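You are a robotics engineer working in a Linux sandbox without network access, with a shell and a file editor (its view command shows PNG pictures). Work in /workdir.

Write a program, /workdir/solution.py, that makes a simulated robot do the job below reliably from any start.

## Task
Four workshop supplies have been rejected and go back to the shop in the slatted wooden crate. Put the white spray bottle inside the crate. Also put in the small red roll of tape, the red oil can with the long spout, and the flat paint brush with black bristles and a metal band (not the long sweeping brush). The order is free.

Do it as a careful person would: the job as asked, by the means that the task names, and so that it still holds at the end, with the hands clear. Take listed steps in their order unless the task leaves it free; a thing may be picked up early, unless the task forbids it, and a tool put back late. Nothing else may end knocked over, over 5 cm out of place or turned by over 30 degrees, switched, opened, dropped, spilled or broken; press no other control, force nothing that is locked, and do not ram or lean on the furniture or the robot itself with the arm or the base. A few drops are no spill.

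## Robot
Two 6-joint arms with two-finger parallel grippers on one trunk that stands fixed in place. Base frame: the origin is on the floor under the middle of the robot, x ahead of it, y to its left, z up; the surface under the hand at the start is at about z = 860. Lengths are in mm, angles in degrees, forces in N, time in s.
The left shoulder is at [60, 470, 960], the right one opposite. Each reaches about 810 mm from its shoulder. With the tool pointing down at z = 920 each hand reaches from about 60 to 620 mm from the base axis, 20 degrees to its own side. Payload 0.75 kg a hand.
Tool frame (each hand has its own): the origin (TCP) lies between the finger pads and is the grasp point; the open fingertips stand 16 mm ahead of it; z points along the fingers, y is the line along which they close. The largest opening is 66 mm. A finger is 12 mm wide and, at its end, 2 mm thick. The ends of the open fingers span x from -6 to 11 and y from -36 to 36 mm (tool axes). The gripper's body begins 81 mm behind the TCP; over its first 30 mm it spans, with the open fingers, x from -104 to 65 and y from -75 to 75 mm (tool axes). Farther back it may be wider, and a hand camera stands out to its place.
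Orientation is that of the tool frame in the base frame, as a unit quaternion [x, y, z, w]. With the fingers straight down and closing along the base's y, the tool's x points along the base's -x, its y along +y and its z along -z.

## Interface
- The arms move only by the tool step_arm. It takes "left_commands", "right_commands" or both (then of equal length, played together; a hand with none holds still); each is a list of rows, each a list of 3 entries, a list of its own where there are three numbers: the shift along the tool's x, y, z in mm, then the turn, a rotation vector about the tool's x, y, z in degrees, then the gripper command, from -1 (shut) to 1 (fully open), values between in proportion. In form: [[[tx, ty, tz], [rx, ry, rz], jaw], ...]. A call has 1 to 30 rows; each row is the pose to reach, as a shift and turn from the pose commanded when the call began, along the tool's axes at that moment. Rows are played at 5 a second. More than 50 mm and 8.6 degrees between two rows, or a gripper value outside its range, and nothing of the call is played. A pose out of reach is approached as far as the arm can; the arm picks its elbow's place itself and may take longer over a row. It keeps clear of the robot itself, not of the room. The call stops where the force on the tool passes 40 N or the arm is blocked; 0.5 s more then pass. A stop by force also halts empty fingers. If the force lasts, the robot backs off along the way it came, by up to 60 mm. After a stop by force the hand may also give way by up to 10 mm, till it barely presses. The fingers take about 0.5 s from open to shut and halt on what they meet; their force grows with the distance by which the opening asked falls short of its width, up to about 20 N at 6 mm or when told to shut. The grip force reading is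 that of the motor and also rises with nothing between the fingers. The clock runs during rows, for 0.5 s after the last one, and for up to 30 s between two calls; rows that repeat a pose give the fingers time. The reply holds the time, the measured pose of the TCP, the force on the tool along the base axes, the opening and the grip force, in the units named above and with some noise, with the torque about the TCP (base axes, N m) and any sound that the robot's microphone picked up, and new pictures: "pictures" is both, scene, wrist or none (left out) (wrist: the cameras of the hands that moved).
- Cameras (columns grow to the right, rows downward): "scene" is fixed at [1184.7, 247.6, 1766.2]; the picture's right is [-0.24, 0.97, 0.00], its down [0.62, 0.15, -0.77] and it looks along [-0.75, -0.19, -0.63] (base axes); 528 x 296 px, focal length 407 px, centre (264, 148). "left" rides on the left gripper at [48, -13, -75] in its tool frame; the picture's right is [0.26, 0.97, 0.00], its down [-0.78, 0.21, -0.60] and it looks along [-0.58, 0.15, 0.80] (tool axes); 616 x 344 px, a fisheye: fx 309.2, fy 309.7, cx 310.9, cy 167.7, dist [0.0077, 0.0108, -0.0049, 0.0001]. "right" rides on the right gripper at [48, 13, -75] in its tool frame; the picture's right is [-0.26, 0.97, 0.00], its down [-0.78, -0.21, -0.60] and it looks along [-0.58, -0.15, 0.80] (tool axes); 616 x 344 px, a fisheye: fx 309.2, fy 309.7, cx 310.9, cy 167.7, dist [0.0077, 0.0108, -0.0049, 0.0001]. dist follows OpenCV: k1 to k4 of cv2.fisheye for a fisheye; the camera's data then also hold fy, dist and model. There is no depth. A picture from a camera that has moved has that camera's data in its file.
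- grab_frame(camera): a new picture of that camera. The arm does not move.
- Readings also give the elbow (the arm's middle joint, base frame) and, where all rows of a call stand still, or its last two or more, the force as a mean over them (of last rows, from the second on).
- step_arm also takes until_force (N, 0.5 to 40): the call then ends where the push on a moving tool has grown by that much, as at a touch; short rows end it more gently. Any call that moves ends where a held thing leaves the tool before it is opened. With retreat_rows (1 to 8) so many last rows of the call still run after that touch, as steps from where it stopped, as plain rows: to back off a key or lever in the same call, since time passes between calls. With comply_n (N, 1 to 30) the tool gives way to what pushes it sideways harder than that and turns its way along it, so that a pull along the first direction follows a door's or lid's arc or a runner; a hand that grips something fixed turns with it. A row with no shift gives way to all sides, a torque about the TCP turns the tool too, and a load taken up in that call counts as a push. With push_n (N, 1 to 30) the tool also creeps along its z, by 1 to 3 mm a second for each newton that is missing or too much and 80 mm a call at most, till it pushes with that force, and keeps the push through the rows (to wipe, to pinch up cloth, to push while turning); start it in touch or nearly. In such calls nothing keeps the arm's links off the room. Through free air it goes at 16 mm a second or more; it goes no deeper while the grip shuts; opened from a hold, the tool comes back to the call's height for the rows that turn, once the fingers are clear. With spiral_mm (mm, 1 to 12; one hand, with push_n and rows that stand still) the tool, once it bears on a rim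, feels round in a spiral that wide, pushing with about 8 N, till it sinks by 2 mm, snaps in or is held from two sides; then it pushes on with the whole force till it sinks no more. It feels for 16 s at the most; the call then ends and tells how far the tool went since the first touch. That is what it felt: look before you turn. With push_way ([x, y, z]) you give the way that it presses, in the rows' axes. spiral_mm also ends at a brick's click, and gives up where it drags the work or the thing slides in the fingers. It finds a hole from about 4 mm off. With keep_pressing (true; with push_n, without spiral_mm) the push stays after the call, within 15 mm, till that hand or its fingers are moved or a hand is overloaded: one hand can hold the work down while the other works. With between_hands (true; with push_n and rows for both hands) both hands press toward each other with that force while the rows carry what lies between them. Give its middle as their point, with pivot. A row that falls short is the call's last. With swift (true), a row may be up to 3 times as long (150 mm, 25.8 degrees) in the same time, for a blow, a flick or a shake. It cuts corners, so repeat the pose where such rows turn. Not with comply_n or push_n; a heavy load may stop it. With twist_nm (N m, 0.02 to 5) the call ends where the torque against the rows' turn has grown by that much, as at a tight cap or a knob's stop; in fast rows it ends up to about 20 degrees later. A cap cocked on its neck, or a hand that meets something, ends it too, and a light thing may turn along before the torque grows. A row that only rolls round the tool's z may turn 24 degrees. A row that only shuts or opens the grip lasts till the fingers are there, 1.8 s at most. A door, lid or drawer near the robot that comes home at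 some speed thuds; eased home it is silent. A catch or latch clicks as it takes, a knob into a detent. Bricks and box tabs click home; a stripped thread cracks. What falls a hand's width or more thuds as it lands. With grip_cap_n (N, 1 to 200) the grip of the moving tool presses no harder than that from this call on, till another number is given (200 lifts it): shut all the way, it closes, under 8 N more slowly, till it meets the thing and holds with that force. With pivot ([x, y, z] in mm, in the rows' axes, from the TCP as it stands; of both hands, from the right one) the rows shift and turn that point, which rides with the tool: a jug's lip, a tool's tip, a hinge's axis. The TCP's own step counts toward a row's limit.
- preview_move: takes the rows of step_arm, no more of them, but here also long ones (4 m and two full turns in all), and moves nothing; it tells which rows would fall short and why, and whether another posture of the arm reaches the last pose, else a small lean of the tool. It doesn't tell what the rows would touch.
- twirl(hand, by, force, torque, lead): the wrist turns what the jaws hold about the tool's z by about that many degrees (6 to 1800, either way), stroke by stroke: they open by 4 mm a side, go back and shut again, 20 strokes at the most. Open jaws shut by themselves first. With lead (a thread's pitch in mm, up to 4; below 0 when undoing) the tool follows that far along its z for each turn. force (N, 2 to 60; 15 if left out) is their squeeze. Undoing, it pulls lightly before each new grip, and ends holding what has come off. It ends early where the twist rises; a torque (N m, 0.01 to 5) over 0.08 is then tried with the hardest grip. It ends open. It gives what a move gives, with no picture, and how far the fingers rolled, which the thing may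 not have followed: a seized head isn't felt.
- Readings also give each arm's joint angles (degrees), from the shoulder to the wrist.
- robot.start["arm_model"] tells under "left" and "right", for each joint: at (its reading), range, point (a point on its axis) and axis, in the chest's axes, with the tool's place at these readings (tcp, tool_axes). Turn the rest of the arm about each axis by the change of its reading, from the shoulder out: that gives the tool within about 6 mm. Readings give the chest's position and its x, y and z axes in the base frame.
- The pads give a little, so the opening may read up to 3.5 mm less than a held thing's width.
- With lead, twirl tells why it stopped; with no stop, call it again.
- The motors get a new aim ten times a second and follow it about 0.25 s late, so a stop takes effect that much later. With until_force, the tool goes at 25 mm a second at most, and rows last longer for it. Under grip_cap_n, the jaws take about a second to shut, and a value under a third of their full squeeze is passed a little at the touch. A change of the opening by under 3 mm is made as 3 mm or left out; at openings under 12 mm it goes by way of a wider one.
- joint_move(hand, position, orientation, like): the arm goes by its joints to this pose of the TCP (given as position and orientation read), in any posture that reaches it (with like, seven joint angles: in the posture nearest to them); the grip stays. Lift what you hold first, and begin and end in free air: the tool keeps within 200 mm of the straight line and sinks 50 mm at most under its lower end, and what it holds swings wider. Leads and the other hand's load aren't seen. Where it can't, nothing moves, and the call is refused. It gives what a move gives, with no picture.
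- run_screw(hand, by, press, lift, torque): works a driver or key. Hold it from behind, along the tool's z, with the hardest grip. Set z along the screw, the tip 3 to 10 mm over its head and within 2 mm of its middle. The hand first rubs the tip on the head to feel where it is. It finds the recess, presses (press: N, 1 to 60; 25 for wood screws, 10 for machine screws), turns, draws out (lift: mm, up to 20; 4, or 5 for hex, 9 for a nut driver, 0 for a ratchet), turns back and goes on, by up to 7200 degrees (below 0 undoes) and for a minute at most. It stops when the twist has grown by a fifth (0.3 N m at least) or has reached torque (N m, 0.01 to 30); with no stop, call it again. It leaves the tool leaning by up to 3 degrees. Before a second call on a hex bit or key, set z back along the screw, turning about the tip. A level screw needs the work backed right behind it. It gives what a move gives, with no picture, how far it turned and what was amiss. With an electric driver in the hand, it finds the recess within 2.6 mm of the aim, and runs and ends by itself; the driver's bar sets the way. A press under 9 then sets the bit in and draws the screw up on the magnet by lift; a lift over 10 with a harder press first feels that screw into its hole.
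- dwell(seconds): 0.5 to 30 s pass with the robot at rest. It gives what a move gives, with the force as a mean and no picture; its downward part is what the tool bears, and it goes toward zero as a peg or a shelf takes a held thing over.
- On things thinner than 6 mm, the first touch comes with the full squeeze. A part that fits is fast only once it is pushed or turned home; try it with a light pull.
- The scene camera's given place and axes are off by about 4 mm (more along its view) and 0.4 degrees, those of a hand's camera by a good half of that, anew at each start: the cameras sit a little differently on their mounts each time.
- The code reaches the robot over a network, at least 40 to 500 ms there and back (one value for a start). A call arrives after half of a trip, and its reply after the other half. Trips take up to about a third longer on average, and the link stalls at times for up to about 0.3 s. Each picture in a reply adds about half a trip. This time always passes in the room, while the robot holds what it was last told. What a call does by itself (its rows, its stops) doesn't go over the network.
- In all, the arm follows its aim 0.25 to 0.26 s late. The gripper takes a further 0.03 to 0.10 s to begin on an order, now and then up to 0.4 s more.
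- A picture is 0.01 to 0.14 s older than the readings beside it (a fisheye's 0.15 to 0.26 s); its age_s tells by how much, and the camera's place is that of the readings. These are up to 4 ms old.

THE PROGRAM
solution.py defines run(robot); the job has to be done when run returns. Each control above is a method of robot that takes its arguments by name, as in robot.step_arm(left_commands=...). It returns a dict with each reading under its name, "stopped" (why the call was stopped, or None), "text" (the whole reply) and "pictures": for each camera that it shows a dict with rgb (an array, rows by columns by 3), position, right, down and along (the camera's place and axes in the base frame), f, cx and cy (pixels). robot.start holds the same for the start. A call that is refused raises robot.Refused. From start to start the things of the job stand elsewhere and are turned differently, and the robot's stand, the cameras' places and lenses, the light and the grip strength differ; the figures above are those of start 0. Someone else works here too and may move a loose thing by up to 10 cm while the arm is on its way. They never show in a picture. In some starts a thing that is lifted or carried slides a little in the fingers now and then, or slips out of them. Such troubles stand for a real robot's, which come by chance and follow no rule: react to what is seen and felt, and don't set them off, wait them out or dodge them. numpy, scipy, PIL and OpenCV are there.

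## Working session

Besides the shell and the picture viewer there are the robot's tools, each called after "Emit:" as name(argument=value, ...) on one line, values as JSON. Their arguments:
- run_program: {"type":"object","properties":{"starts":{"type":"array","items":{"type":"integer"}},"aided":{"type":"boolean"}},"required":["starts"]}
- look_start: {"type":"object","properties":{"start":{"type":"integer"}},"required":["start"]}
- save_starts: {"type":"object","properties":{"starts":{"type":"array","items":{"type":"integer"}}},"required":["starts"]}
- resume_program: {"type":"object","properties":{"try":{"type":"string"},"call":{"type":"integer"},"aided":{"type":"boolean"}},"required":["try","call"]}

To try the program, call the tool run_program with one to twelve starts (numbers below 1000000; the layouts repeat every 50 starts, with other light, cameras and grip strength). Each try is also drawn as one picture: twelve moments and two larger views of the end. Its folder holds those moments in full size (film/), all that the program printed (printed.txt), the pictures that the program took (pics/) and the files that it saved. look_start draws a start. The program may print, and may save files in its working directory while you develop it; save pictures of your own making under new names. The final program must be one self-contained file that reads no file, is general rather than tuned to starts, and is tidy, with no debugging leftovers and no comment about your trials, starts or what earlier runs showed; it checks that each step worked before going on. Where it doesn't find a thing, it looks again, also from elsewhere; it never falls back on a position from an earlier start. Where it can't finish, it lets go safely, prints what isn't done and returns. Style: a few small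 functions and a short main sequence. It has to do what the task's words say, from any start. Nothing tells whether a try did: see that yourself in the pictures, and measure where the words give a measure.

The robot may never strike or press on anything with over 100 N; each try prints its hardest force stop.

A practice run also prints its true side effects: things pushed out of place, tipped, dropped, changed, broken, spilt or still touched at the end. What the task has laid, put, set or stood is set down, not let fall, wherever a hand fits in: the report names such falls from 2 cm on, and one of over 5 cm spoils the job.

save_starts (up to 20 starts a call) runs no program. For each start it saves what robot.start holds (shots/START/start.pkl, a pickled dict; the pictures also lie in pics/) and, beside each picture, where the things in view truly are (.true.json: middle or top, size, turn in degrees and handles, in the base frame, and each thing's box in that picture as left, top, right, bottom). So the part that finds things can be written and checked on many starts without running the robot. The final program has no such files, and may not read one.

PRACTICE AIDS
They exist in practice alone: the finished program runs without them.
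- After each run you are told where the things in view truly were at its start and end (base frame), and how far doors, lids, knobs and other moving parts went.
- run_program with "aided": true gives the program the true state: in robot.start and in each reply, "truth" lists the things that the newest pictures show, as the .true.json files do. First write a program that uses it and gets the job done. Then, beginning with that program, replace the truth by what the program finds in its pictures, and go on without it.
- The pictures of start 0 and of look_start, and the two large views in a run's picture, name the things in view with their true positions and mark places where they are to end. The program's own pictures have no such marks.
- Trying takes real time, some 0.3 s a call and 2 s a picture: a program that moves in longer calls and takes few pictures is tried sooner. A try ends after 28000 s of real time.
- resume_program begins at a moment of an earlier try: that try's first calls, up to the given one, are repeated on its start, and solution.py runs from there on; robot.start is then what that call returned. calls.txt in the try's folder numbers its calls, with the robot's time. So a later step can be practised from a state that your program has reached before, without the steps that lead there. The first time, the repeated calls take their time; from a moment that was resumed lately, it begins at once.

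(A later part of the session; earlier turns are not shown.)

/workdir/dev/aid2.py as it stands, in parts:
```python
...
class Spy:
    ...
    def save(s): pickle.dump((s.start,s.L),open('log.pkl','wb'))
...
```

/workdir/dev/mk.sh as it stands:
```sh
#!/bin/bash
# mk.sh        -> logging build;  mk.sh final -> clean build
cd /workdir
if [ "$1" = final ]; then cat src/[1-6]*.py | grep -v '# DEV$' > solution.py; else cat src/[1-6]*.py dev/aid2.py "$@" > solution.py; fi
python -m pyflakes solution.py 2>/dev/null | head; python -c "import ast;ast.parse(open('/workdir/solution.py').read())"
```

Emit:
run_program(starts=[40,41,42,43,44,45,46,47,48,49], aided=false)

```text
start 40: the program ran to its end; ended at 549 s after 251 calls; force stops 0; side effects: none; picture: runs/026_start40/film.png
truly, at the start (base frame, mm): spray bottle middle [325.0, -286.0, 995.0], turned 103.0 degrees; wooden crate middle [470.0, -40.0, 965.0], turned -180.0 degrees; insulating tape middle [439.0, -519.0, 869.0], turned -8.0 degrees; oil can middle [467.0, 228.0, 953.0], turned -72.0 degrees; paint brush middle [330.0, 430.0, 868.0], turned -89.0 degrees; spray bottle trigger middle [333.0, -322.0, 1085.0], turned to -0.0 degrees (shut 0.0, open 20.0); hex bolt middle [482.0, -438.0, 888.0], turned -163.0 degrees; hex bolt middle [502.0, -373.0, 866.0], turned -109.0 degrees; hex nut middle [538.0, -432.0, 864.0], turned 180.0 degrees; hex bolt middle [503.0, -321.0, 866.0], turned 83.0 degrees; pine test block middle [535.0, 600.0, 879.0], turned -177.0 degrees; 9/16 inch spanner middle [565.0, 395.0, 864.0], turned -172.0 degrees; hex nut middle [568.0, -369.0, 864.0], turned -157.0 degrees; flat washer middle [586.0, -422.0, 861.0], turned -169.0 degrees; flat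 washer middle [578.0, -311.0, 861.0], turned -125.0 degrees; flat washer middle [614.0, -397.0, 861.0], turned -158.0 degrees
truly, at the end (base frame, mm): spray bottle middle [445.0, 43.0, 1007.0], turned 164.0 degrees; wooden crate middle [470.0, -40.0, 965.0], turned 180.0 degrees; insulating tape middle [352.0, -67.0, 881.0], turned 48.0 degrees; oil can middle [547.0, -63.0, 965.0], turned 124.0 degrees; paint brush middle [415.0, -34.0, 880.0], turned -54.0 degrees; hex bolt middle [482.0, -438.0, 888.0], turned -163.0 degrees; hex bolt middle [502.0, -373.0, 866.0], turned -109.0 degrees; pine test block middle [535.0, 600.0, 879.0], turned -177.0 degrees; hex nut middle [538.0, -432.0, 864.0], turned 180.0 degrees; hex bolt middle [503.0, -321.0, 866.0], turned 83.0 degrees; 9/16 inch spanner middle [565.0, 395.0, 864.0], turned -172.0 degrees; hex nut middle [551.0, -344.0, 864.0], turned -134.0 degrees
truly, parts that move: spray bottle trigger turns from 0 (shut) to 20 (open) degrees: -0 at the start, -0 to -0 on the way, -0 at the end; hanger wheel turns from 0 (shut) to 360 (open) degrees: 0 at the start, 0 to 0 on the way, 0 at the end
The paint brush is in the crate.
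The roll of tape is in the crate.
The oil can is in the crate.
The spray bottle is in the crate.

start 41: the program ran to its end; ended at 511 s after 214 calls; force stops 1, the hardest at 40 N; side effects: none; picture: runs/026_start41/film.png
truly, at the start (base frame, mm): spray bottle middle [309.0, -320.0, 995.0], turned -77.0 degrees; wooden crate middle [470.0, 10.0, 965.0], turned -180.0 degrees; insulating tape middle [287.0, -435.0, 869.0], turned -86.0 degrees; oil can middle [440.0, 270.0, 953.0], turned -180.0 degrees; paint brush middle [314.0, 436.0, 868.0], turned -75.0 degrees; spray bottle trigger middle [301.0, -284.0, 1085.0], turned to -0.0 degrees (shut 0.0, open 20.0); hex bolt middle [482.0, -388.0, 888.0], turned -163.0 degrees; hex nut middle [538.0, -382.0, 864.0], turned 180.0 degrees; 9/16 inch spanner middle [565.0, 445.0, 864.0], turned -172.0 degrees; pine test block middle [535.0, 650.0, 879.0], turned -177.0 degrees; flat washer middle [586.0, -372.0, 861.0], turned -169.0 degrees; lag screw middle [618.0, 377.0, 866.0], turned -93.0 degrees; flat washer middle [614.0, -347.0, 861.0], turned -158.0 degrees
truly, at the end (base frame, mm): spray bottle middle [561.0, 38.0, 1007.0], turned -143.0 degrees; wooden crate middle [470.0, 10.0, 965.0], turned -180.0 degrees; insulating tape middle [367.0, -58.0, 881.0], turned 137.0 degrees; oil can middle [473.0, 94.0, 965.0], turned -157.0 degrees; paint brush middle [419.0, 16.0, 880.0], turned -46.0 degrees; hex bolt middle [482.0, -388.0, 888.0], turned -163.0 degrees; hex nut middle [538.0, -382.0, 864.0], turned 180.0 degrees; 9/16 inch spanner middle [565.0, 445.0, 864.0], turned -172.0 degrees; pine test block middle [535.0, 650.0, 879.0], turned -177.0 degrees
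truly, parts that move: spray bottle trigger turns from 0 (shut) to 20 (open) degrees: -0 at the start, -0 to -0 on the way, -0 at the end; hanger wheel turns from 0 (shut) to 360 (open) degrees: 0 at the start, 0 to 0 on the way, 0 at the end
The paint brush is in the crate.
The roll of tape is in the crate.
The oil can is in the crate.
The spray bottle is in the crate.

start 42: the program ran to its end; ended at 622 s after 273 calls; force stops 0; side effects: none; picture: runs/026_start42/film.png
truly, at the start (base frame, mm): spray bottle middle [448.0, -318.0, 995.0], turned 156.0 degrees; wooden crate middle [520.0, -90.0, 965.0], turned -180.0 degrees; insulating tape middle [364.0, -561.0, 869.0], turned 70.0 degrees; oil can middle [502.0, 136.0, 953.0], turned -6.0 degrees; paint brush middle [373.0, 407.0, 868.0], turned 94.0 degrees; spray bottle trigger middle [482.0, -333.0, 1085.0], turned to -0.0 degrees (shut 0.0, open 20.0); hex bolt middle [532.0, -488.0, 888.0], turned -163.0 degrees; hex bolt middle [552.0, -423.0, 866.0], turned -109.0 degrees; hex bolt middle [553.0, -371.0, 866.0], turned 83.0 degrees; pine test block middle [585.0, 550.0, 879.0], turned -177.0 degrees; safety goggles middle [370.0, 790.0, 897.0], turned -80.0 degrees; hex nut middle [588.0, -482.0, 864.0], turned 180.0 degrees; hex bolt middle [552.0, -304.0, 866.0], turned -143.0 degrees; hex nut middle [601.0, -394.0, 864.0], turned -134.0 degrees; hex nut middle [618.0, -419.0, 864.0], turned -157.0 degrees; 9/16 inch spanner middle [615.0, 345.0, 864.0], turned -172.0 degrees
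truly, at the end (base frame, mm): spray bottle middle [584.0, -89.0, 1007.0], turned 106.0 degrees; wooden crate middle [520.0, -90.0, 965.0], turned -180.0 degrees; insulating tape middle [490.0, -14.0, 881.0], turned 129.0 degrees; oil can middle [382.0, -100.0, 965.0], turned 95.0 degrees; paint brush middle [450.0, -73.0, 880.0], turned -56.0 degrees; hex bolt middle [532.0, -488.0, 888.0], turned -163.0 degrees; hex bolt middle [552.0, -423.0, 866.0], turned -109.0 degrees; hex bolt middle [553.0, -371.0, 866.0], turned 83.0 degrees; hex nut middle [588.0, -482.0, 864.0], turned 180.0 degrees; pine test block middle [585.0, 550.0, 879.0], turned -177.0 degrees; safety goggles middle [370.0, 790.0, 897.0], turned -80.0 degrees
truly, parts that move: spray bottle trigger turns from 0 (shut) to 20 (open) degrees: -0 at the start, -0 to -0 on the way, -0 at the end; hanger wheel turns from 0 (shut) to 360 (open) degrees: 0 at the start, 0 to 0 on the way, 0 at the end
Setback: the paint brush has been moved
The paint brush is in the crate.
The roll of tape is in the crate.
The oil can is in the crate.
The spray bottle is in the crate.

start 43: the program ran to its end; ended at 640 s after 275 calls; force stops 0; side effects: none; picture: runs/026_start43/film.png
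truly, at the start (base frame, mm): spray bottle middle [371.0, -267.0, 995.0], turned -62.0 degrees; wooden crate middle [470.0, -40.0, 965.0], turned -180.0 degrees; insulating tape middle [393.0, -542.0, 869.0], turned -159.0 degrees; oil can middle [359.0, 167.0, 953.0], turned 178.0 degrees; paint brush middle [320.0, 419.0, 868.0], turned -102.0 degrees; spray bottle trigger middle [354.0, -234.0, 1085.0], turned to -0.0 degrees (shut 0.0, open 20.0); hex bolt middle [482.0, -438.0, 888.0], turned -163.0 degrees; hex bolt middle [502.0, -373.0, 866.0], turned -109.0 degrees; hex nut middle [538.0, -432.0, 864.0], turned 180.0 degrees; pine test block middle [535.0, 600.0, 879.0], turned -177.0 degrees; 9/16 inch spanner middle [565.0, 395.0, 864.0], turned -172.0 degrees; hex nut middle [551.0, -344.0, 864.0], turned -134.0 degrees; hex nut middle [568.0, -369.0, 864.0], turned -157.0 degrees; flat washer middle [586.0, -422.0, 861.0], turned -169.0 degrees; flat washer middle [578.0, -311.0, 861.0], turned -125.0 degrees; flat washer middle [614.0, -397.0, 861.0], turned -158.0 degrees
truly, at the end (base frame, mm): spray bottle middle [432.0, 44.0, 1007.0], turned -17.0 degrees; wooden crate middle [471.0, -40.0, 965.0], turned 180.0 degrees; insulating tape middle [344.0, -97.0, 881.0], turned 177.0 degrees; oil can middle [540.0, -57.0, 965.0], turned 137.0 degrees; paint brush middle [411.0, -30.0, 880.0], turned -55.0 degrees; hex bolt middle [482.0, -438.0, 888.0], turned -163.0 degrees; hex bolt middle [502.0, -373.0, 866.0], turned -109.0 degrees; hex nut middle [538.0, -432.0, 864.0], turned 180.0 degrees; pine test block middle [535.0, 600.0, 879.0], turned -177.0 degrees; hex bolt middle [503.0, -321.0, 866.0], turned 83.0 degrees; 9/16 inch spanner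 middle [565.0, 395.0, 864.0], turned -172.0 degrees; hex nut middle [551.0, -344.0, 864.0], turned -134.0 degrees; hex nut middle [568.0, -369.0, 864.0], turned -157.0 degrees; flat washer middle [586.0, -422.0, 861.0], turned -169.0 degrees; spray bottle trigger middle [397.0, 55.0, 1097.0], turned to -0.0 degrees (shut 0.0, open 20.0)
truly, parts that move: spray bottle trigger turns from 0 (shut) to 20 (open) degrees: -0 at the start, -0 to -0 on the way, -0 at the end; hanger wheel turns from 0 (shut) to 360 (open) degrees: 0 at the start, 0 to 0 on the way, 0 at the end
Setback: the roll of tape has been moved
The paint brush is in the crate.
The roll of tape is in the crate.
The oil can is in the crate.
The spray bottle is in the crate.

start 44: the program ran to its end; ended at 574 s after 244 calls; force stops 0; side effects: none; picture: runs/026_start44/film.png
truly, at the start (base frame, mm): spray bottle middle [378.0, -370.0, 995.0], turned 67.0 degrees; wooden crate middle [470.0, -90.0, 965.0], turned -180.0 degrees; insulating tape middle [344.0, -532.0, 869.0], turned -146.0 degrees; oil can middle [418.0, 142.0, 953.0], turned -164.0 degrees; paint brush middle [333.0, 406.0, 868.0], turned -25.0 degrees; spray bottle trigger middle [363.0, -404.0, 1085.0], turned to -0.0 degrees (shut 0.0, open 20.0); hex bolt middle [482.0, -488.0, 888.0], turned -163.0 degrees; hex bolt middle [502.0, -423.0, 866.0], turned -109.0 degrees; hex bolt middle [503.0, -371.0, 866.0], turned 83.0 degrees; pine test block middle [535.0, 550.0, 879.0], turned -177.0 degrees; hex nut middle [538.0, -482.0, 864.0], turned 180.0 degrees; hex nut middle [551.0, -394.0, 864.0], turned -134.0 degrees; hex nut middle [568.0, -419.0, 864.0], turned -157.0 degrees; safety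 goggles middle [320.0, 790.0, 897.0], turned -80.0 degrees; 9/16 inch spanner middle [565.0, 345.0, 864.0], turned -172.0 degrees; flat washer middle [586.0, -472.0, 861.0], turned -169.0 degrees
truly, at the end (base frame, mm): spray bottle middle [547.0, -137.0, 1007.0], turned 90.0 degrees; wooden crate middle [470.0, -90.0, 965.0], turned 180.0 degrees; insulating tape middle [501.0, -60.0, 881.0], turned -118.0 degrees; oil can middle [458.0, -17.0, 965.0], turned 162.0 degrees; paint brush middle [403.0, -78.0, 880.0], turned -50.0 degrees; hex bolt middle [482.0, -488.0, 888.0], turned -163.0 degrees; hex bolt middle [502.0, -423.0, 866.0], turned -109.0 degrees; spray bottle trigger middle [547.0, -173.0, 1097.0], turned to -0.0 degrees (shut 0.0, open 20.0); hex bolt middle [503.0, -371.0, 866.0], turned 83.0 degrees; hex nut middle [538.0, -482.0, 864.0], turned 180.0 degrees; pine test block middle [535.0, 550.0, 879.0], turned -177.0 degrees; hex nut middle [551.0, -394.0, 864.0], turned -134.0 degrees; hex nut middle [568.0, -419.0, 864.0], turned -157.0 degrees; safety goggles middle [320.0, 790.0, 897.0], turned -80.0 degrees; flat washer middle [586.0, -472.0, 861.0], turned -169.0 degrees
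truly, parts that move: spray bottle trigger turns from 0 (shut) to 20 (open) degrees: -0 at the start, -0 to -0 on the way, -0 at the end; hanger wheel turns from 0 (shut) to 360 (open) degrees: 0 at the start, 0 to 0 on the way, 0 at the end
The paint brush is in the crate.
The roll of tape is in the crate.
The oil can is in the crate.
The spray bottle is in the crate.

start 45: the program ran to its end; ended at 592 s after 251 calls; force stops 0; side effects: none; picture: runs/026_start45/film.png
truly, at the start (base frame, mm): spray bottle middle [461.0, -276.0, 995.0], turned 82.0 degrees; wooden crate middle [520.0, -40.0, 965.0], turned -180.0 degrees; insulating tape middle [344.0, -336.0, 869.0], turned -126.0 degrees; oil can middle [432.0, 235.0, 953.0], turned 18.0 degrees; paint brush middle [407.0, 439.0, 868.0], turned 107.0 degrees; spray bottle trigger middle [455.0, -313.0, 1085.0], turned to -0.0 degrees (shut 0.0, open 20.0); hex bolt middle [532.0, -438.0, 888.0], turned -163.0 degrees; hex bolt middle [552.0, -373.0, 866.0], turned -109.0 degrees; hex bolt middle [553.0, -321.0, 866.0], turned 83.0 degrees; hex nut middle [588.0, -432.0, 864.0], turned 180.0 degrees; pine test block middle [585.0, 600.0, 879.0], turned -177.0 degrees; 9/16 inch spanner middle [615.0, 395.0, 864.0], turned -172.0 degrees; hex nut middle [601.0, -344.0, 864.0], turned -134.0 degrees; hex bolt middle [552.0, -254.0, 866.0], turned -143.0 degrees; hex nut middle [618.0, -369.0, 864.0], turned -157.0 degrees
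truly, at the end (base frame, mm): spray bottle middle [618.0, -113.0, 1007.0], turned 25.0 degrees; wooden crate middle [520.0, -40.0, 965.0], turned 180.0 degrees; insulating tape middle [408.0, -99.0, 881.0], turned 50.0 degrees; oil can middle [518.0, 48.0, 965.0], turned -154.0 degrees; paint brush middle [460.0, -28.0, 880.0], turned -52.0 degrees; hex bolt middle [532.0, -438.0, 888.0], turned -163.0 degrees; hex bolt middle [552.0, -373.0, 866.0], turned -109.0 degrees; hex bolt middle [553.0, -321.0, 866.0], turned 83.0 degrees; hex nut middle [588.0, -432.0, 864.0], turned 180.0 degrees; pine test block middle [585.0, 600.0, 879.0], turned -177.0 degrees
truly, parts that move: spray bottle trigger turns from 0 (shut) to 20 (open) degrees: -0 at the start, -0 to -0 on the way, -0 at the end; hanger wheel turns from 0 (shut) to 360 (open) degrees: 0 at the start, 0 to 0 on the way, 0 at the end
The paint brush is in the crate.
The roll of tape is in the crate.
The oil can is in the crate.
The spray bottle is in the crate.

start 46: the program ran to its end; ended at 1109 s after 497 calls; force stops 0; side effects: none; picture: runs/026_start46/film.png
truly, at the start (base frame, mm): spray bottle middle [388.0, -275.0, 995.0], turned -29.0 degrees; wooden crate middle [470.0, -40.0, 965.0], turned -180.0 degrees; insulating tape middle [402.0, -526.0, 869.0], turned 137.0 degrees; oil can middle [331.0, 246.0, 953.0], turned 2.0 degrees; paint brush middle [331.0, 451.0, 868.0], turned -3.0 degrees; spray bottle trigger middle [356.0, -257.0, 1085.0], turned to -0.0 degrees (shut 0.0, open 20.0); hex bolt middle [482.0, -438.0, 888.0], turned -163.0 degrees; hex bolt middle [502.0, -373.0, 866.0], turned -109.0 degrees; hex nut middle [538.0, -432.0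, 864.0], turned 180.0 degrees; pine test block middle [535.0, 600.0, 879.0], turned -177.0 degrees; 9/16 inch spanner middle [565.0, 395.0, 864.0], turned -172.0 degrees; hex nut middle [568.0, -369.0, 864.0], turned -157.0 degrees; flat washer middle [586.0, -422.0, 861.0], turned -169.0 degrees; flat washer middle [614.0, -397.0, 861.0], turned -158.0 degrees; flat washer middle [629.0, -438.0, 861.0], turned -180.0 degrees; flat washer middle [604.0, -339.0, 861.0], turned -136.0 degrees
truly, at the end (base frame, mm): spray bottle middle [429.0, 52.0, 1007.0], turned -19.0 degrees; wooden crate middle [470.0, -40.0, 965.0], turned 180.0 degrees; insulating tape middle [355.0, -105.0, 881.0], turned 110.0 degrees; oil can middle [331.0, 246.0, 953.0], turned 2.0 degrees; paint brush middle [411.0, -31.0, 880.0], turned -51.0 degrees; hex bolt middle [482.0, -438.0, 888.0], turned -163.0 degrees; hex bolt middle [502.0, -373.0, 866.0], turned -109.0 degrees; hex nut middle [538.0, -432.0, 864.0], turned 180.0 degrees; pine test block middle [535.0, 600.0, 879.0], turned -177.0 degrees; spray bottle trigger middle [394.0, 64.0, 1097.0], turned to -0.0 degrees (shut 0.0, open 20.0); 9/16 inch spanner middle [565.0, 395.0, 864.0], turned -172.0 degrees; hex nut middle [551.0, -344.0, 864.0], turned -134.0 degrees; hex nut middle [568.0, -369.0, 864.0], turned -157.0 degrees; flat washer middle [586.0, -422.0, 861.0], turned -169.0 degrees
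truly, parts that move: spray bottle trigger turns from 0 (shut) to 20 (open) degrees: -0 at the start, -0 to -0 on the way, -0 at the end; hanger wheel turns from 0 (shut) to 360 (open) degrees: 0 at the start, 0 to 0 on the way, 0 at the end
Setback: the oil can has been moved
Setback: the oil can has been moved
Setback: the oil can has been moved
Setback: the oil can has been moved
Setback: the oil can has been moved
Setback: the oil can has been moved
Setback: the oil can has been moved
Setback: the oil can has been moved
Setback: the oil can has been moved
The paint brush is in the crate.
The roll of tape is in the crate.
The oil can is NOT known to be in the crate.
The spray bottle is in the crate.

start 47: the program ran to its end; ended at 445 s after 213 calls; force stops 0; side effects: none; picture: runs/026_start47/film.png
truly, at the start (base frame, mm): spray bottle middle [390.0, -353.0, 995.0], turned -113.0 degrees; wooden crate middle [448.0, -103.0, 965.0], turned 179.0 degrees; insulating tape middle [384.0, -561.0, 869.0], turned -84.0 degrees; oil can middle [442.0, 194.0, 953.0], turned -142.0 degrees; paint brush middle [262.0, 236.0, 868.0], turned 79.0 degrees; spray bottle trigger middle [404.0, -319.0, 1085.0], turned to -0.0 degrees (shut 0.0, open 20.0); hex bolt middle [482.0, -488.0, 888.0], turned -163.0 degrees; hex bolt middle [502.0, -423.0, 866.0], turned -109.0 degrees; hex bolt middle [503.0, -371.0, 866.0], turned 83.0 degrees; pine test block middle [535.0, 550.0, 879.0], turned -177.0 degrees; hex nut middle [538.0, -482.0, 864.0], turned 180.0 degrees; hex nut middle [551.0, -394.0, 864.0], turned -134.0 degrees; hex nut middle [568.0, -419.0, 864.0], turned -157.0 degrees; safety goggles middle [320.0, 790.0, 897.0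], turned -80.0 degrees; 9/16 inch spanner middle [565.0, 345.0, 864.0], turned -172.0 degrees; flat washer middle [586.0, -472.0, 861.0], turned -169.0 degrees
truly, at the end (base frame, mm): spray bottle middle [538.0, -101.0, 1007.0], turned -164.0 degrees; wooden crate middle [448.0, -103.0, 965.0], turned 179.0 degrees; insulating tape middle [322.0, -157.0, 881.0], turned 173.0 degrees; oil can middle [431.0, -17.0, 965.0], turned 174.0 degrees; paint brush middle [385.0, -88.0, 880.0], turned -56.0 degrees; hex bolt middle [482.0, -488.0, 888.0], turned -163.0 degrees; hex bolt middle [502.0, -423.0, 866.0], turned -109.0 degrees; hex bolt middle [503.0, -371.0, 866.0], turned 83.0 degrees; hex nut middle [538.0, -482.0, 864.0], turned 180.0 degrees; pine test block middle [535.0, 550.0, 879.0], turned -177.0 degrees; hex nut middle [551.0, -394.0, 864.0], turned -134.0 degrees; hex nut middle [568.0, -419.0, 864.0], turned -157.0 degrees; flat washer middle [586.0, -472.0, 861.0], turned -169.0 degrees; safety goggles middle [320.0, 790.0, 897.0], turned -80.0 degrees; 9/16 inch spanner middle [565.0, 345.0, 864.0], turned -172.0 degrees; flat washer middle [578.0, -361.0, 861.0], turned -125.0 degrees
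truly, parts that move: spray bottle trigger turns from 0 (shut) to 20 (open) degrees: -0 at the start, -0 to -0 on the way, -0 at the end; hanger wheel turns from 0 (shut) to 360 (open) degrees: 0 at the start, 0 to 0 on the way, 0 at the end
The paint brush is in the crate.
The roll of tape is in the crate.
The oil can is in the crate.
The spray bottle is in the crate.

start 48: the program ran to its end; ended at 592 s after 278 calls; force stops 0; side effects: none; picture: runs/026_start48/film.png
truly, at the start (base frame, mm): spray bottle middle [396.0, -355.0, 995.0], turned -15.0 degrees; wooden crate middle [470.0, -90.0, 965.0], turned -180.0 degrees; insulating tape middle [407.0, -443.0, 869.0], turned 87.0 degrees; oil can middle [398.0, 149.0, 953.0], turned 24.0 degrees; paint brush middle [291.0, 329.0, 868.0], turned 145.0 degrees; spray bottle trigger middle [360.0, -346.0, 1085.0], turned to -0.0 degrees (shut 0.0, open 20.0); hex bolt middle [482.0, -488.0, 888.0], turned -163.0 degrees; hex bolt middle [502.0, -423.0, 866.0], turned -109.0 degrees; hex bolt middle [503.0, -371.0, 866.0], turned 83.0 degrees; pine test block middle [535.0, 550.0, 879.0], turned -177.0 degrees; hex nut middle [538.0, -482.0, 864.0], turned 180.0 degrees; hex nut middle [551.0, -394.0, 864.0], turned -134.0 degrees; hex nut middle [568.0, -419.0, 864.0], turned -157.0 degrees; safety goggles middle [320.0, 790.0, 897.0], turned -80.0 degrees; 9/16 inch spanner middle [565.0, 345.0, 864.0], turned -172.0 degrees; flat washer middle [586.0, -472.0, 861.0], turned -169.0 degrees
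truly, at the end (base frame, mm): spray bottle middle [340.0, -145.0, 1007.0], turned 92.0 degrees; wooden crate middle [470.0, -90.0, 965.0], turned 180.0 degrees; insulating tape middle [535.0, -161.0, 881.0], turned -57.0 degrees; oil can middle [517.0, -96.0, 965.0], turned 120.0 degrees; paint brush middle [397.0, -67.0, 880.0], turned -54.0 degrees; spray bottle trigger middle [341.0, -181.0, 1097.0], turned to -0.0 degrees (shut 0.0, open 20.0); hex bolt middle [482.0, -488.0, 888.0], turned -163.0 degrees; hex bolt middle [502.0, -423.0, 866.0], turned -109.0 degrees; hex bolt middle [503.0, -371.0, 866.0], turned 83.0 degrees; pine test block middle [535.0, 550.0, 879.0], turned -177.0 degrees; hex nut middle [538.0, -482.0, 864.0], turned 180.0 degrees; hex nut middle [551.0, -394.0, 864.0], turned -134.0 degrees; hex nut middle [568.0, -419.0, 864.0], turned -157.0 degrees; safety goggles middle [320.0, 790.0, 897.0], turned -80.0 degrees; flat washer middle [586.0, -472.0, 861.0], turned -169.0 degrees; 9/16 inch spanner middle [565.0, 345.0, 864.0], turned -172.0 degrees
truly, parts that move: spray bottle trigger turns from 0 (shut) to 20 (open) degrees: -0 at the start, -0 to -0 on the way, -0 at the end; hanger wheel turns from 0 (shut) to 360 (open) degrees: 0 at the start, 0 to 0 on the way, 0 at the end
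Setback: the paint brush has been moved
The paint brush is in the crate.
The roll of tape is in the crate.
The oil can is in the crate.
The spray bottle is in the crate.

start 49: the program ran to its end; ended at 444 s after 215 calls; force stops 0; side effects: none; picture: runs/026_start49/film.png
truly, at the start (base frame, mm): spray bottle middle [378.0, -216.0, 995.0], turned -139.0 degrees; wooden crate middle [470.0, 10.0, 965.0], turned -180.0 degrees; insulating tape middle [256.0, -358.0, 869.0], turned -176.0 degrees; oil can middle [422.0, 268.0, 953.0], turned 25.0 degrees; paint brush middle [302.0, 502.0, 868.0], turned -101.0 degrees; hex bolt middle [482.0, -388.0, 888.0], turned -163.0 degrees; hex nut middle [538.0, -382.0, 864.0], turned 180.0 degrees; 9/16 inch spanner middle [565.0, 445.0, 864.0], turned -172.0 degrees; pine test block middle [535.0, 650.0, 879.0], turned -177.0 degrees; flat washer middle [586.0, -372.0, 861.0], turned -169.0 degrees; lag screw middle [618.0, 377.0, 866.0], turned -93.0 degrees; flat washer middle [614.0, -347.0, 861.0], turned -158.0 degrees
truly, at the end (base frame, mm): spray bottle middle [550.0, 18.0, 1007.0], turned 122.0 degrees; wooden crate middle [470.0, 10.0, 965.0], turned 180.0 degrees; insulating tape middle [357.0, -55.0, 881.0], turned -69.0 degrees; oil can middle [465.0, 97.0, 965.0], turned -159.0 degrees; paint brush middle [416.0, 17.0, 880.0], turned -44.0 degrees; hex bolt middle [482.0, -388.0, 888.0], turned -163.0 degrees; hex bolt middle [502.0, -323.0, 866.0], turned -109.0 degrees; hex nut middle [538.0, -382.0, 864.0], turned 180.0 degrees; 9/16 inch spanner middle [565.0, 445.0, 864.0], turned -172.0 degrees; pine test block middle [535.0, 650.0, 879.0], turned -177.0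 degrees
truly, parts that move: spray bottle trigger turns from 0 (shut) to 20 (open) degrees: -0 at the start, -0 to -0 on the way, -0 at the end; hanger wheel turns from 0 (shut) to 360 (open) degrees: 0 at the start, 0 to 0 on the way, 0 at the end
The paint brush is in the crate.
The roll of tape is in the crate.
The oil can is in the crate.
The spray bottle is in the crate.
```

View /workdir/runs/026_start46/film.png

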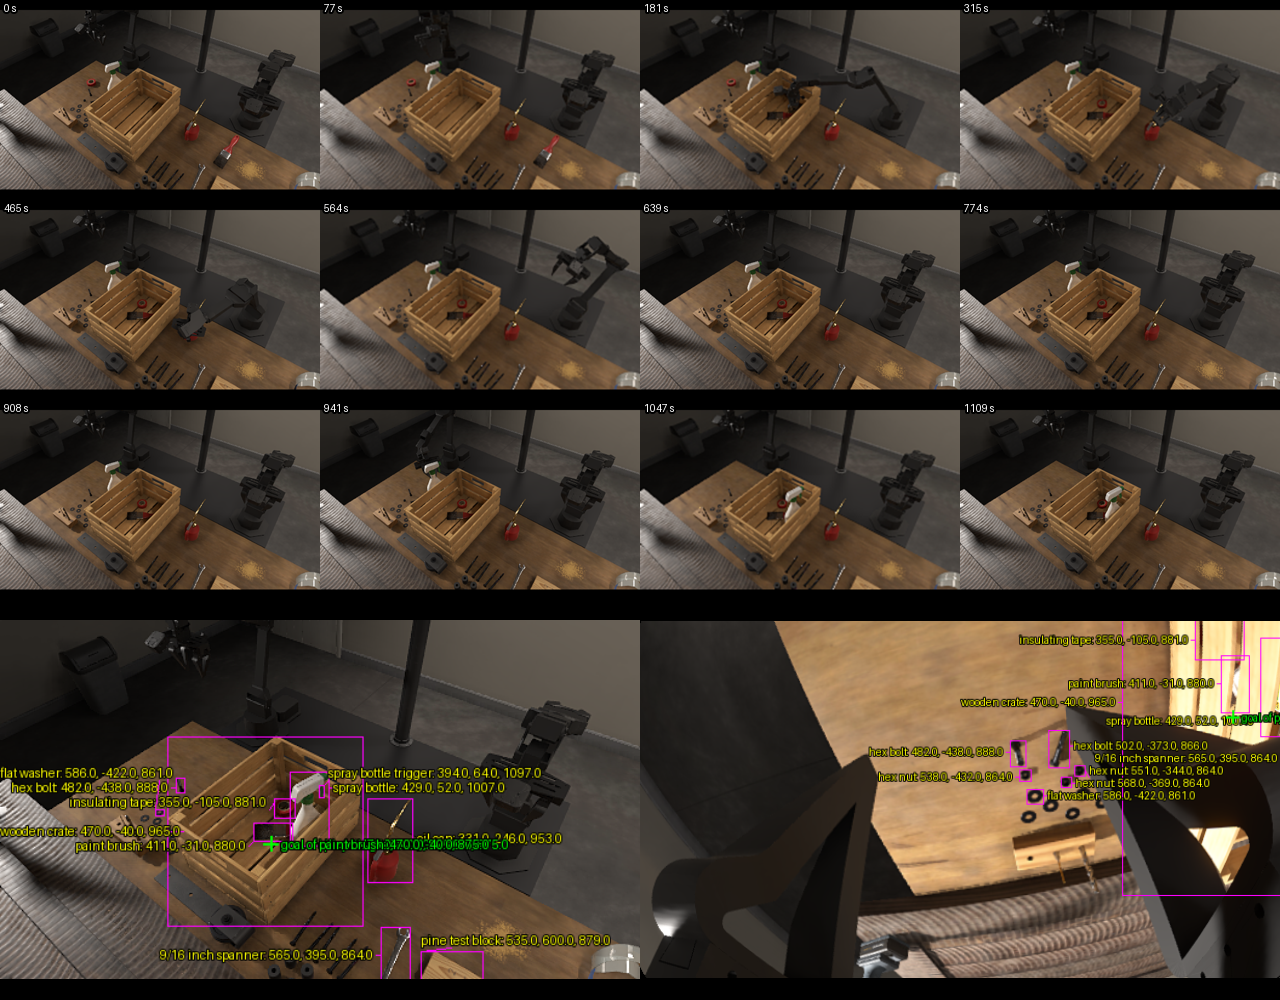

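```bash
cd /workdir && ls runs/026_start46 runs/026_start46/pics | head -150 && cat dev/aid2.py dev/replay.py dev/lg.sh && cp solution.py /tmp/solution_026.py && cp -r src /tmp/src_026
```

```text
runs/026_start46:
calls.txt
film
film.png
pics
printed.txt
solution.py

runs/026_start46/pics:
000_left.json
000_left.png
000_right.json
000_right.png
000_scene.json
000_scene.png
005_left.json
005_left.png
009_left.json
009_left.png
013_left.json
013_left.png
016_left.json
016_left.png
020_left.json
020_left.png
024_left.json
024_left.png
027_left.json
027_left.png
031_left.json
031_left.png
035_left.json
035_left.png
039_left.json
039_left.png
042_left.json
042_left.png
047_right.json
047_right.png
051_right.json
051_right.png
055_right.json
055_right.png
058_right.json
058_right.png
062_right.json
062_right.png
066_right.json
066_right.png
069_right.json
069_right.png
073_right.json
073_right.png
077_right.json
077_right.png
081_right.json
081_right.png
084_right.json
084_right.png
087_scene.json
087_scene.png
088_scene.json
088_scene.png
092_left.json
092_left.png
093_scene.json
093_scene.png
096_left.json
096_left.png
097_scene.json
097_scene.png
101_scene.json
101_scene.png
113_left.json
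113_left.png
119_left.json
119_left.png
122_left.json
122_left.png
126_left.json
126_left.png
128_scene.json
128_scene.png
132_right.json
132_right.png
133_scene.json
133_scene.png
136_right.json
136_right.png
137_scene.json
137_scene.png
141_scene.json
141_scene.png
152_right.json
152_right.png
158_right.json
158_right.png
162_right.json
162_right.png
165_right.json
165_right.png
167_scene.json
167_scene.png
172_left.json
172_left.png
173_scene.json
173_scene.png
176_left.json
176_left.png
177_scene.json
177_scene.png
182_left.json
182_left.png
188_left.json
188_left.png
191_left.json
191_left.png
195_left.json
195_left.png
197_scene.json
197_scene.png
202_left.json
202_left.png
203_scene.json
203_scene.png
206_left.json
206_left.png
207_scene.json
207_scene.png
212_left.json
212_left.png
217_left.json
217_left.png
221_left.json
221_left.png
224_left.json
224_left.png
226_scene.json
226_scene.png
231_left.json
231_left.png
232_scene.json
232_scene.png
235_left.json
235_left.png
236_scene.json
236_scene.png
241_left.json
241_left.png
246_left.json


import pickle, time, builtins
np.set_printoptions(precision=1, suppress=True, linewidth=220)
NAMES={'roll of tape':('insulating tape',0),'paint brush':('paint brush',0),'oil can':('oil can',28),'spray bottle':('spray bottle',3.5)}
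LOGF=None
def log(*a):
    global LOGF
    LOGF=LOGF or open('log.txt','w')
    builtins.print(*a,file=LOGF,flush=True)
def print(*a):
    log('PRINT',*a); builtins.print(*a)
class Spy:
    def __init__(s,robot):
        s.r=robot; s.start=robot.start; s.Refused=robot.Refused; s.T={}; s.L=[]; s.note(robot.start); s.t=0
        if len(s.start.get('pictures') or {})<3:
            s.start=dict(robot.dwell(seconds=.5)); s.start['pictures']={c:robot.grab_frame(camera=c)['pictures'][c] for c in ('left','right')}
    def note(s,r):
        for t in r.get('truth') or []:
            o=s.T.get(t['name'])
            if t['name'] in [v[0] for v in NAMES.values()]+['wooden crate'] and (not o or np.abs(np.subtract(t['centre'],o['centre'])).max()>2):
                log('T',t['name'],t['centre'],t['yaw'],t.get('tilt'),t['foot_top_z'])
            s.T[t['name']]=t
    def __getattr__(s,name):
        def call(**kw):
            r=getattr(s.r,name)(**kw); s.L.append((name,kw,r))
            side=kw.get('hand') or ('left' if 'left_commands' in kw else 'right')
            if name=='dwell': pass
            elif side+'_position' in r:
                log('   #%d'%len(s.L),name,side,len(kw.get(side+'_commands',[])),'t',r['time'],'p',np.array(r[side+'_position']),'f',np.array(r[side+'_force']),'w',r[side+'_grip_width'],r[side+'_finger_force'],r['stopped'] or '',[l for l in r['text'].split('\n') if 'sound' in l or 'heard' in l] or '')
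            else: log('   #%d'%len(s.L),name,kw)
            s.note(r)
            return r
        return call
    def save(s): pickle.dump((s.start,s.L),open('log.pkl','wb'))
def true_pose(T,name):
    k,dx=NAMES[name]; t=T[k]; return shift(*t['centre'][:2],t['foot_top_z'][0])@turn('z',t['yaw'])@shift(dx)
def true_crate(T):
    t=T['wooden crate']; return shift(*t['centre'][:2],860)@turn('z',(t['yaw']+90)%180-90)
def yaw(P): return np.degrees(np.arctan2(P[1,0],P[0,0]))
def wrap(a): return (a+180)%360-180
def dev_crate(job):
    log('CRATE',job.crate[:2,3],'%.1f'%yaw(job.crate),'scene',(job.scene_seat@job.crate-job.crate)[:2,3],crate_offset.info.round(2).tolist(),'cpu %.0f'%time.process_time())
def dev_found(job,tag,thing,views,pose):
    if pose is None: return log('F',tag,thing.name,None)
    T=job.robot.T; e=''
    if NAMES[thing.name][0] in T and 'wooden crate' in T:
        G=job.crate@inv(true_crate(T))@true_pose(T,thing.name); e='err %s %.0f'%((pose-G)[:2,3],wrap(yaw(pose)-yaw(G)))
    F=job.finder(thing); A=[F.agreement(v,pose) for v in views]
    log('F',tag,thing.name,pose[:3,3],'%.0f'%yaw(pose),'LYING z%s x%s'%((100*pose[:3,2]).round(),(100*pose[:3,0]).round()) if toppled(pose) else e,'' if thing.pose is None else 'd %s'%(pose-thing.pose)[:2,3],'seen',len(F.sightings(views,pose)),'' if thing.pose is None or tag!='watch' else 'rel %.2f'%(F.fit(views,thing.pose)/(F.fit(views,pose)+1e-9)),
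        ' '.join('%.2f/%d'%(f/a,a/100) if a>200 else '-' for f,a in (A if len(A)<5 else sorted(A,key=lambda x:-x[0])[:6])))
def dev_plan(tag,t,p):
    x,(g,s,r,f)=INFO[p.cost]
    log('P',tag,t.name,[*t.grips,*t.side_grips].index(p.grip),'cost %.2f'%p.cost,'gaps',g.round(),'strain %.0f'%s,x,'spot',p.spot[:2,3],'%.0f'%yaw(p.spot))
real_run=run
def run(robot):
    robot=Spy(robot)
    try: real_run(robot)
    except Exception as e:
        import traceback; log(traceback.format_exc()); print('crash',e)
    finally: log('cpu %.0f'%time.process_time()); robot.save()
"""replay.py RUN... : replays the logged calls through the run's own program and saves every finder case"""
import sys,os,pickle,copy,numpy as np
for d in sys.argv[1:]:
    d=os.path.abspath(d)
    if os.path.exists(d+'/cases.pkl'): continue
    src=[f for f in (d+'/solution.py',d+'/sol.py') if os.path.exists(f)][0]
    G={}; exec(compile(open(src).read(),src,'exec'),G); start,L=pickle.load(open(d+'/log.pkl','rb'))
    class Fake:
        Refused=type('Refused',(Exception,),{}); i=0
        def __getattr__(s,name):
            def call(**kw):
                n,k,r=L[s.i]; assert n==name,(s.i,n,name); s.i+=1; return r
            return call
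    f=Fake(); f.start=start; cases=[]; V={}
    def pack(v):
        return V.setdefault((id(v),v.pose.tobytes()),dict(rgb=v.rgb,pose=v.pose.copy(),focal=v.focal,centre=v.centre,angles=v.angles,radii=v.radii,clear=v.clear,cam=v.arm.side if v.arm else 'scene',_v=v))
    def found(job,tag,thing,views,pose):
        T=job.robot.T; tr={n:job.crate@G['inv'](G['true_crate'](T))@G['true_pose'](T,n) for n,(k,_) in G['NAMES'].items() if k in T}
        cases.append(dict(tag=tag,name=thing.name,views=[pack(v) for v in views],believed=thing.pose,found=pose,true=tr,tilt={n:T[k].get('tilt',0) for n,(k,_) in G['NAMES'].items() if k in T},crate=job.crate,call=f.i))
    G['dev_found']=found; G['log']=lambda *a:None; G['print']=lambda *a:None
    try: G['real_run'](G['Spy'](f))
    except Exception as e: print(d,'replay ended',repr(e))
    for v in V.values(): v.pop('_v')
    pickle.dump(cases,open(d+'/cases.pkl','wb')); print(d,len(cases))
#!/bin/bash
# lg.sh RUN [pattern to start from]
grep -v '^M \|^skew\|^gaps\|^C \|^S \|^CRATE\|^P ideal\|^P option' /workdir/runs/$1/log.txt | awk '!/^   #/ || /stopped|sound/' | sed -e 's/; the commanded.*//' -e 's/(the readings.*//' -e 's/  */ /g' -e 's/\.0\b//g' -e 's/spray bottle/B/; s/oil can/C/; s/paint brush/P/; s/roll of tape/R/; s/insulating tape/R/' | cut -c1-190
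```

```bash
cd /workdir && python - <<'E'
from PIL import Image
d='runs/026_start46/pics/'
ims=[Image.open(d+n+'.png').convert('RGB') for n in ('172_left','176_left','173_scene','177_scene')]
W=Image.new('RGB',(1232,344+345))
W.paste(ims[0],(0,0));W.paste(ims[1],(616,0));W.paste(ims[2].resize((616,345)),(0,344));W.paste(ims[3].resize((616,345)),(616,344))
W.save('/tmp/a.png')
E
sed -n 166,184p runs/026_start46/calls.txt | cut -c1-220; cat runs/026_start46/pics/176_left.json
```

```text
166 353.2 s step_arm
167 354.5 s dwell
168 354.7 s grab_frame
169 357.1 s step_arm
170 357.2 s grab_frame
171 386.6 s step_arm
172 388.9 s step_arm
173 390.2 s dwell
174 390.4 s grab_frame
175 390.7 s grab_frame
176 393.4 s step_arm
177 394.8 s dwell
178 394.9 s grab_frame
179 395.2 s grab_frame
180 397.2 s step_arm
181 398.9 s step_arm
182 400.2 s step_arm
183 401.5 s dwell
184 401.7 s grab_frame
{"position": [480.7, 292.7, 1019.8], "right": [0.4256, -0.8948, -0.1352], "down": [-0.0618, -0.1778, 0.9821], "along": [-0.9028, -0.4096, -0.131], "f": 309.2, "cx": 310.9, "cy": 167.7, "fy": 309.7, "dist": [0.0077, 0.0108, -0.0049, 0.0001], "model": "fisheye", "age_s": 0.182}
```

View /tmp/a.png

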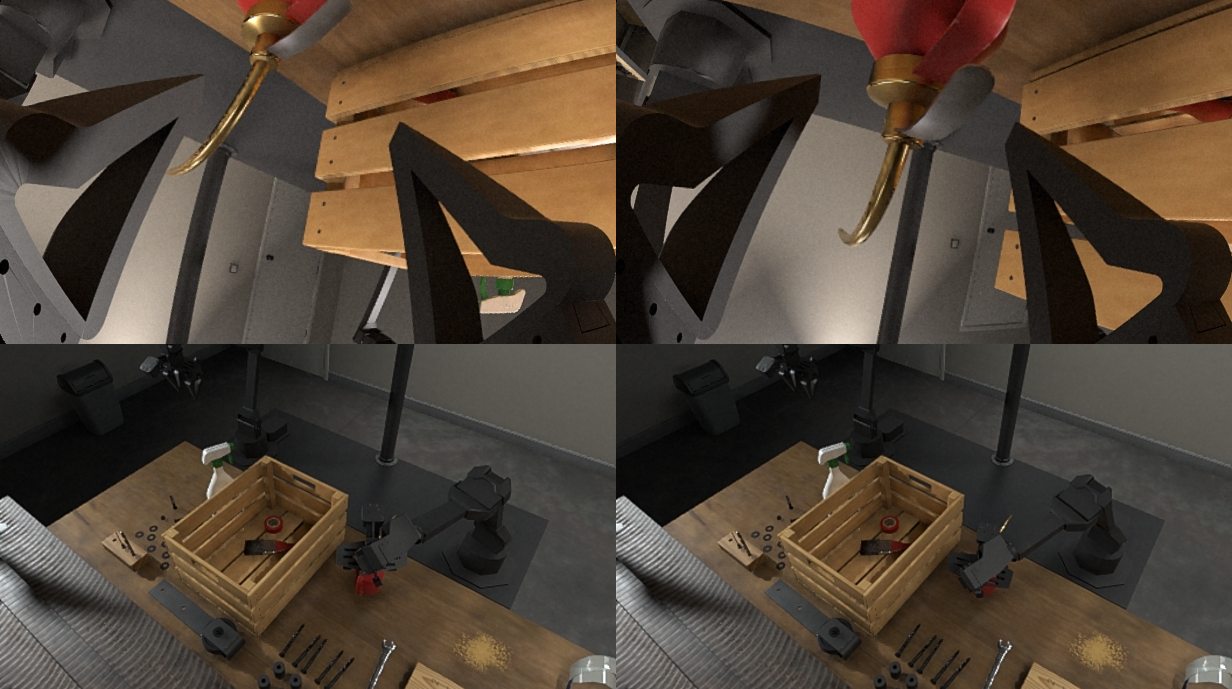

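```bash
cd /workdir && dev/mk.sh && grep -n 'DEV' src/*.py | cut -c1-200; cat dev/reg2.py dev/cmp2.py
```

```text
src/35_find.py:72:    crate_offset.info = np.r_[score(grid).max(), score(np.zeros((1, 3)))]  # DEV
src/40_plan.py:18:INFO = {}  # DEV
src/40_plan.py:98:    INFO["seen"] = INFO.get("seen", [])[-1:] + [np.array(gaps)[:, 0]]  # DEV
src/40_plan.py:135:        INFO["strain"] = strains[0]  # DEV
src/40_plan.py:144:        INFO["spare"] = spare[0]  # DEV
src/40_plan.py:161:        self.cost(found.x[:, None])  # DEV
src/40_plan.py:162:        INFO[found.fun] = found.x, (np.r_[INFO["seen"][0], INFO["seen"][1], INFO["spare"]], INFO["strain"], 0, 0)  # DEV
src/40_plan.py:275:    INFO["gaps"] = INFO.get("gaps", [])[-3:] + [round(gaps(dense).min())]  # DEV
src/40_plan.py:282:    log("gaps", INFO["gaps"][-len(heights):], np.round(costs, 2).tolist())  # DEV
src/50_arm.py:88:        self.miss = (self.pose - to_tool(self.base, path[-1]))[:3, 3]  # DEV
src/60_job.py:88:            log("S", arm.side, round(score, 2), (arm.stand @ inv(arm.base) @ crate)[:3, 3], arm.offsets)  # DEV
src/60_job.py:100:        dev_crate(self)  # DEV
src/60_job.py:117:        dev_found(self, "locate", thing, views + [scene], pose)  # DEV
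src/60_job.py:124:                log("skew", thing.skew[:2, 3])  # DEV
src/60_job.py:130:        dev_found(self, "watch", thing, views, pose)  # DEV
src/60_job.py:143:        log("C", offset, crate_offset.info.round(2).tolist())  # DEV
src/60_job.py:166:            dev_plan("ideal", thing, ideal)  # DEV
src/60_job.py:171:        [dev_plan("option", thing, plan) for plan in plans]  # DEV
src/60_job.py:192:        log("M at", arm.miss)  # DEV
src/60_job.py:206:                log("M leg", arm.miss, arm.joints[1:3])  # DEV
src/60_job.py:243:        dev_plan("plan", thing, plan)  # DEV
"""reg2.py SRC OUT RUNS: finder regression with the others at their believed (last found) poses"""
import sys,glob,pickle,time,types,os
src,out=sys.argv[1:3]
for f in sorted(glob.glob(src+'/[1-6]*.py')): exec(compile(''.join(l for l in open(f) if not l.endswith('# DEV\n')),f,'exec'))
def mkview(d):
    v=View.__new__(View); v.__dict__.update(d); v.depths=None; v.arm=None if d['cam']=='scene' else True; return v
R={}
for d in sys.argv[3:]:
    C=pickle.load(open(d+'/cases.pkl','rb')); M={}
    job=Job.__new__(Job); job.things=[paint_brush(),roll_of_tape(),oil_can(),spray_bottle()]; TH={t.name:t for t in job.things}
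    for i,c in enumerate(C):
        views=[M.setdefault(id(v),mkview(v)) for v in c['views']]; t=TH[c['name']]; job.crate=c['crate']
        for n,o in TH.items():
            if o.pose is not None and n in c['true'] and c['tilt'].get(n,0)<20: o.pose=c['true'][n]
        t.pose=c['believed']; t0=time.process_time()
        P,S=job.search(t,views,t.rests if c['tag']=='locate' else t.rests[:1],np.inf if len(views)>10 else 150)
        if P is not None and len(S)>1: t.pose=P
        if c['name'] not in c['true']: continue
        G=c['true'][t.name]; ly=c['tilt'].get(t.name,0)>60
        if P is None: e=a=999
        elif ly or toppled(P): e=np.hypot(*(P@(0,0,135 if 'tle' in t.name else 93,1)-G[:,3])[:2]) if ly==toppled(P) else 888; a=0
        else: e=np.hypot(*(P-G)[:2,3]); a=(heading(P)-heading(G)+180)%360-180 if not t.round else 0
        R[os.path.basename(d),i]=(t.name,len(views),bool(G[2,3]>866),ly,e,a,len(S),time.process_time()-t0)
    pickle.dump(R,open(out,'wb'))
import pickle,sys,numpy as np
A,B=[pickle.load(open(f,'rb')) for f in sys.argv[1:3]]
K=[k for k in A if k in B]; print(len(A),len(B),'time %.0f %.0f'%(sum(A[k][7] for k in K),sum(B[k][7] for k in K)))
for name in ('paint brush','roll of tape','oil can','spray bottle'):
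  for lo,hi in ((0,2),(3,10),(11,99)):
    for ins in (False,True):
        S=[k for k in K if A[k][0]==name and lo<=A[k][1]<=hi and A[k][2]==ins and not A[k][3]]
        if S: print('%-12s views<=%2d in=%d n=%2d'%(name,hi,ins,len(S)),*['| err %.1f yaw %.1f seen %.1f <2:%d'%(np.median([X[k][4] for k in S]),np.median([abs(X[k][5]) for k in S]),np.mean([X[k][6] for k in S]),sum(X[k][6]<2 for k in S)) for X in (A,B)])
bad=lambda r:(r[4]>12 or abs(r[5])>12) and r[6]>(r[1]>2)
for k in K:
    if bad(A[k]) or bad(B[k]): print(k,A[k][:4],*['| %.0f %.0f /%d'%X[k][4:7] for X in (A,B)])
```

Emit:
run_program(starts=[46], aided=true)

```text
start 46: the program ran to its end; ended at 894 s after 423 calls; force stops 0; side effects: none; picture: runs/027_start46/film.png
truly, at the start (base frame, mm): spray bottle middle [388.0, -275.0, 995.0], turned -29.0 degrees; wooden crate middle [470.0, -40.0, 965.0], turned -180.0 degrees; insulating tape middle [402.0, -526.0, 869.0], turned 137.0 degrees; oil can middle [331.0, 246.0, 953.0], turned 2.0 degrees; paint brush middle [331.0, 451.0, 868.0], turned -3.0 degrees; spray bottle trigger middle [356.0, -257.0, 1085.0], turned to -0.0 degrees (shut 0.0, open 20.0); hex bolt middle [482.0, -438.0, 888.0], turned -163.0 degrees; hex bolt middle [502.0, -373.0, 866.0], turned -109.0 degrees; hex nut middle [538.0, -432.0, 864.0], turned 180.0 degrees; pine test block middle [535.0, 600.0, 879.0], turned -177.0 degrees; 9/16 inch spanner middle [565.0, 395.0, 864.0], turned -172.0 degrees; hex nut middle [568.0, -369.0, 864.0], turned -157.0 degrees; flat washer middle [586.0, -422.0, 861.0], turned -169.0 degrees; flat washer middle [614.0, -397.0, 861.0], turned -158.0 degrees; flat washer middle [629.0, -438.0, 861.0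], turned -180.0 degrees; flat washer middle [604.0, -339.0, 861.0], turned -136.0 degrees
truly, at the end (base frame, mm): spray bottle middle [597.0, 18.0, 1007.0], turned -63.0 degrees; wooden crate middle [470.0, -40.0, 965.0], turned 180.0 degrees; insulating tape middle [345.0, -95.0, 881.0], turned 92.0 degrees; oil can middle [331.0, 246.0, 953.0], turned 2.0 degrees; paint brush middle [411.0, -31.0, 880.0], turned -53.0 degrees; hex bolt middle [482.0, -438.0, 888.0], turned -163.0 degrees; hex bolt middle [502.0, -373.0, 866.0], turned -109.0 degrees; hex nut middle [538.0, -432.0, 864.0], turned 180.0 degrees; pine test block middle [535.0, 600.0, 879.0], turned -177.0 degrees; 9/16 inch spanner middle [565.0, 395.0, 864.0], turned -172.0 degrees; hex nut middle [551.0, -344.0, 864.0], turned -134.0 degrees; hex nut middle [568.0, -369.0, 864.0], turned -157.0 degrees; flat washer middle [586.0, -422.0, 861.0], turned -169.0 degrees
truly, parts that move: spray bottle trigger turns from 0 (shut) to 20 (open) degrees: -0 at the start, -0 to -0 on the way, -0 at the end; hanger wheel turns from 0 (shut) to 360 (open) degrees: 0 at the start, 0 to 0 on the way, 0 at the end
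Setback: the oil can has been moved
Setback: the oil can has been moved
Setback: the oil can has been moved
Setback: the oil can has been moved
Setback: the oil can has been moved
Setback: the oil can has been moved
Setback: the oil can has been moved
Setback: the oil can has been moved
Setback: the oil can has been moved
The paint brush is in the crate.
The roll of tape is in the crate.
The oil can is NOT known to be in the crate.
The spray bottle is in the crate.
```

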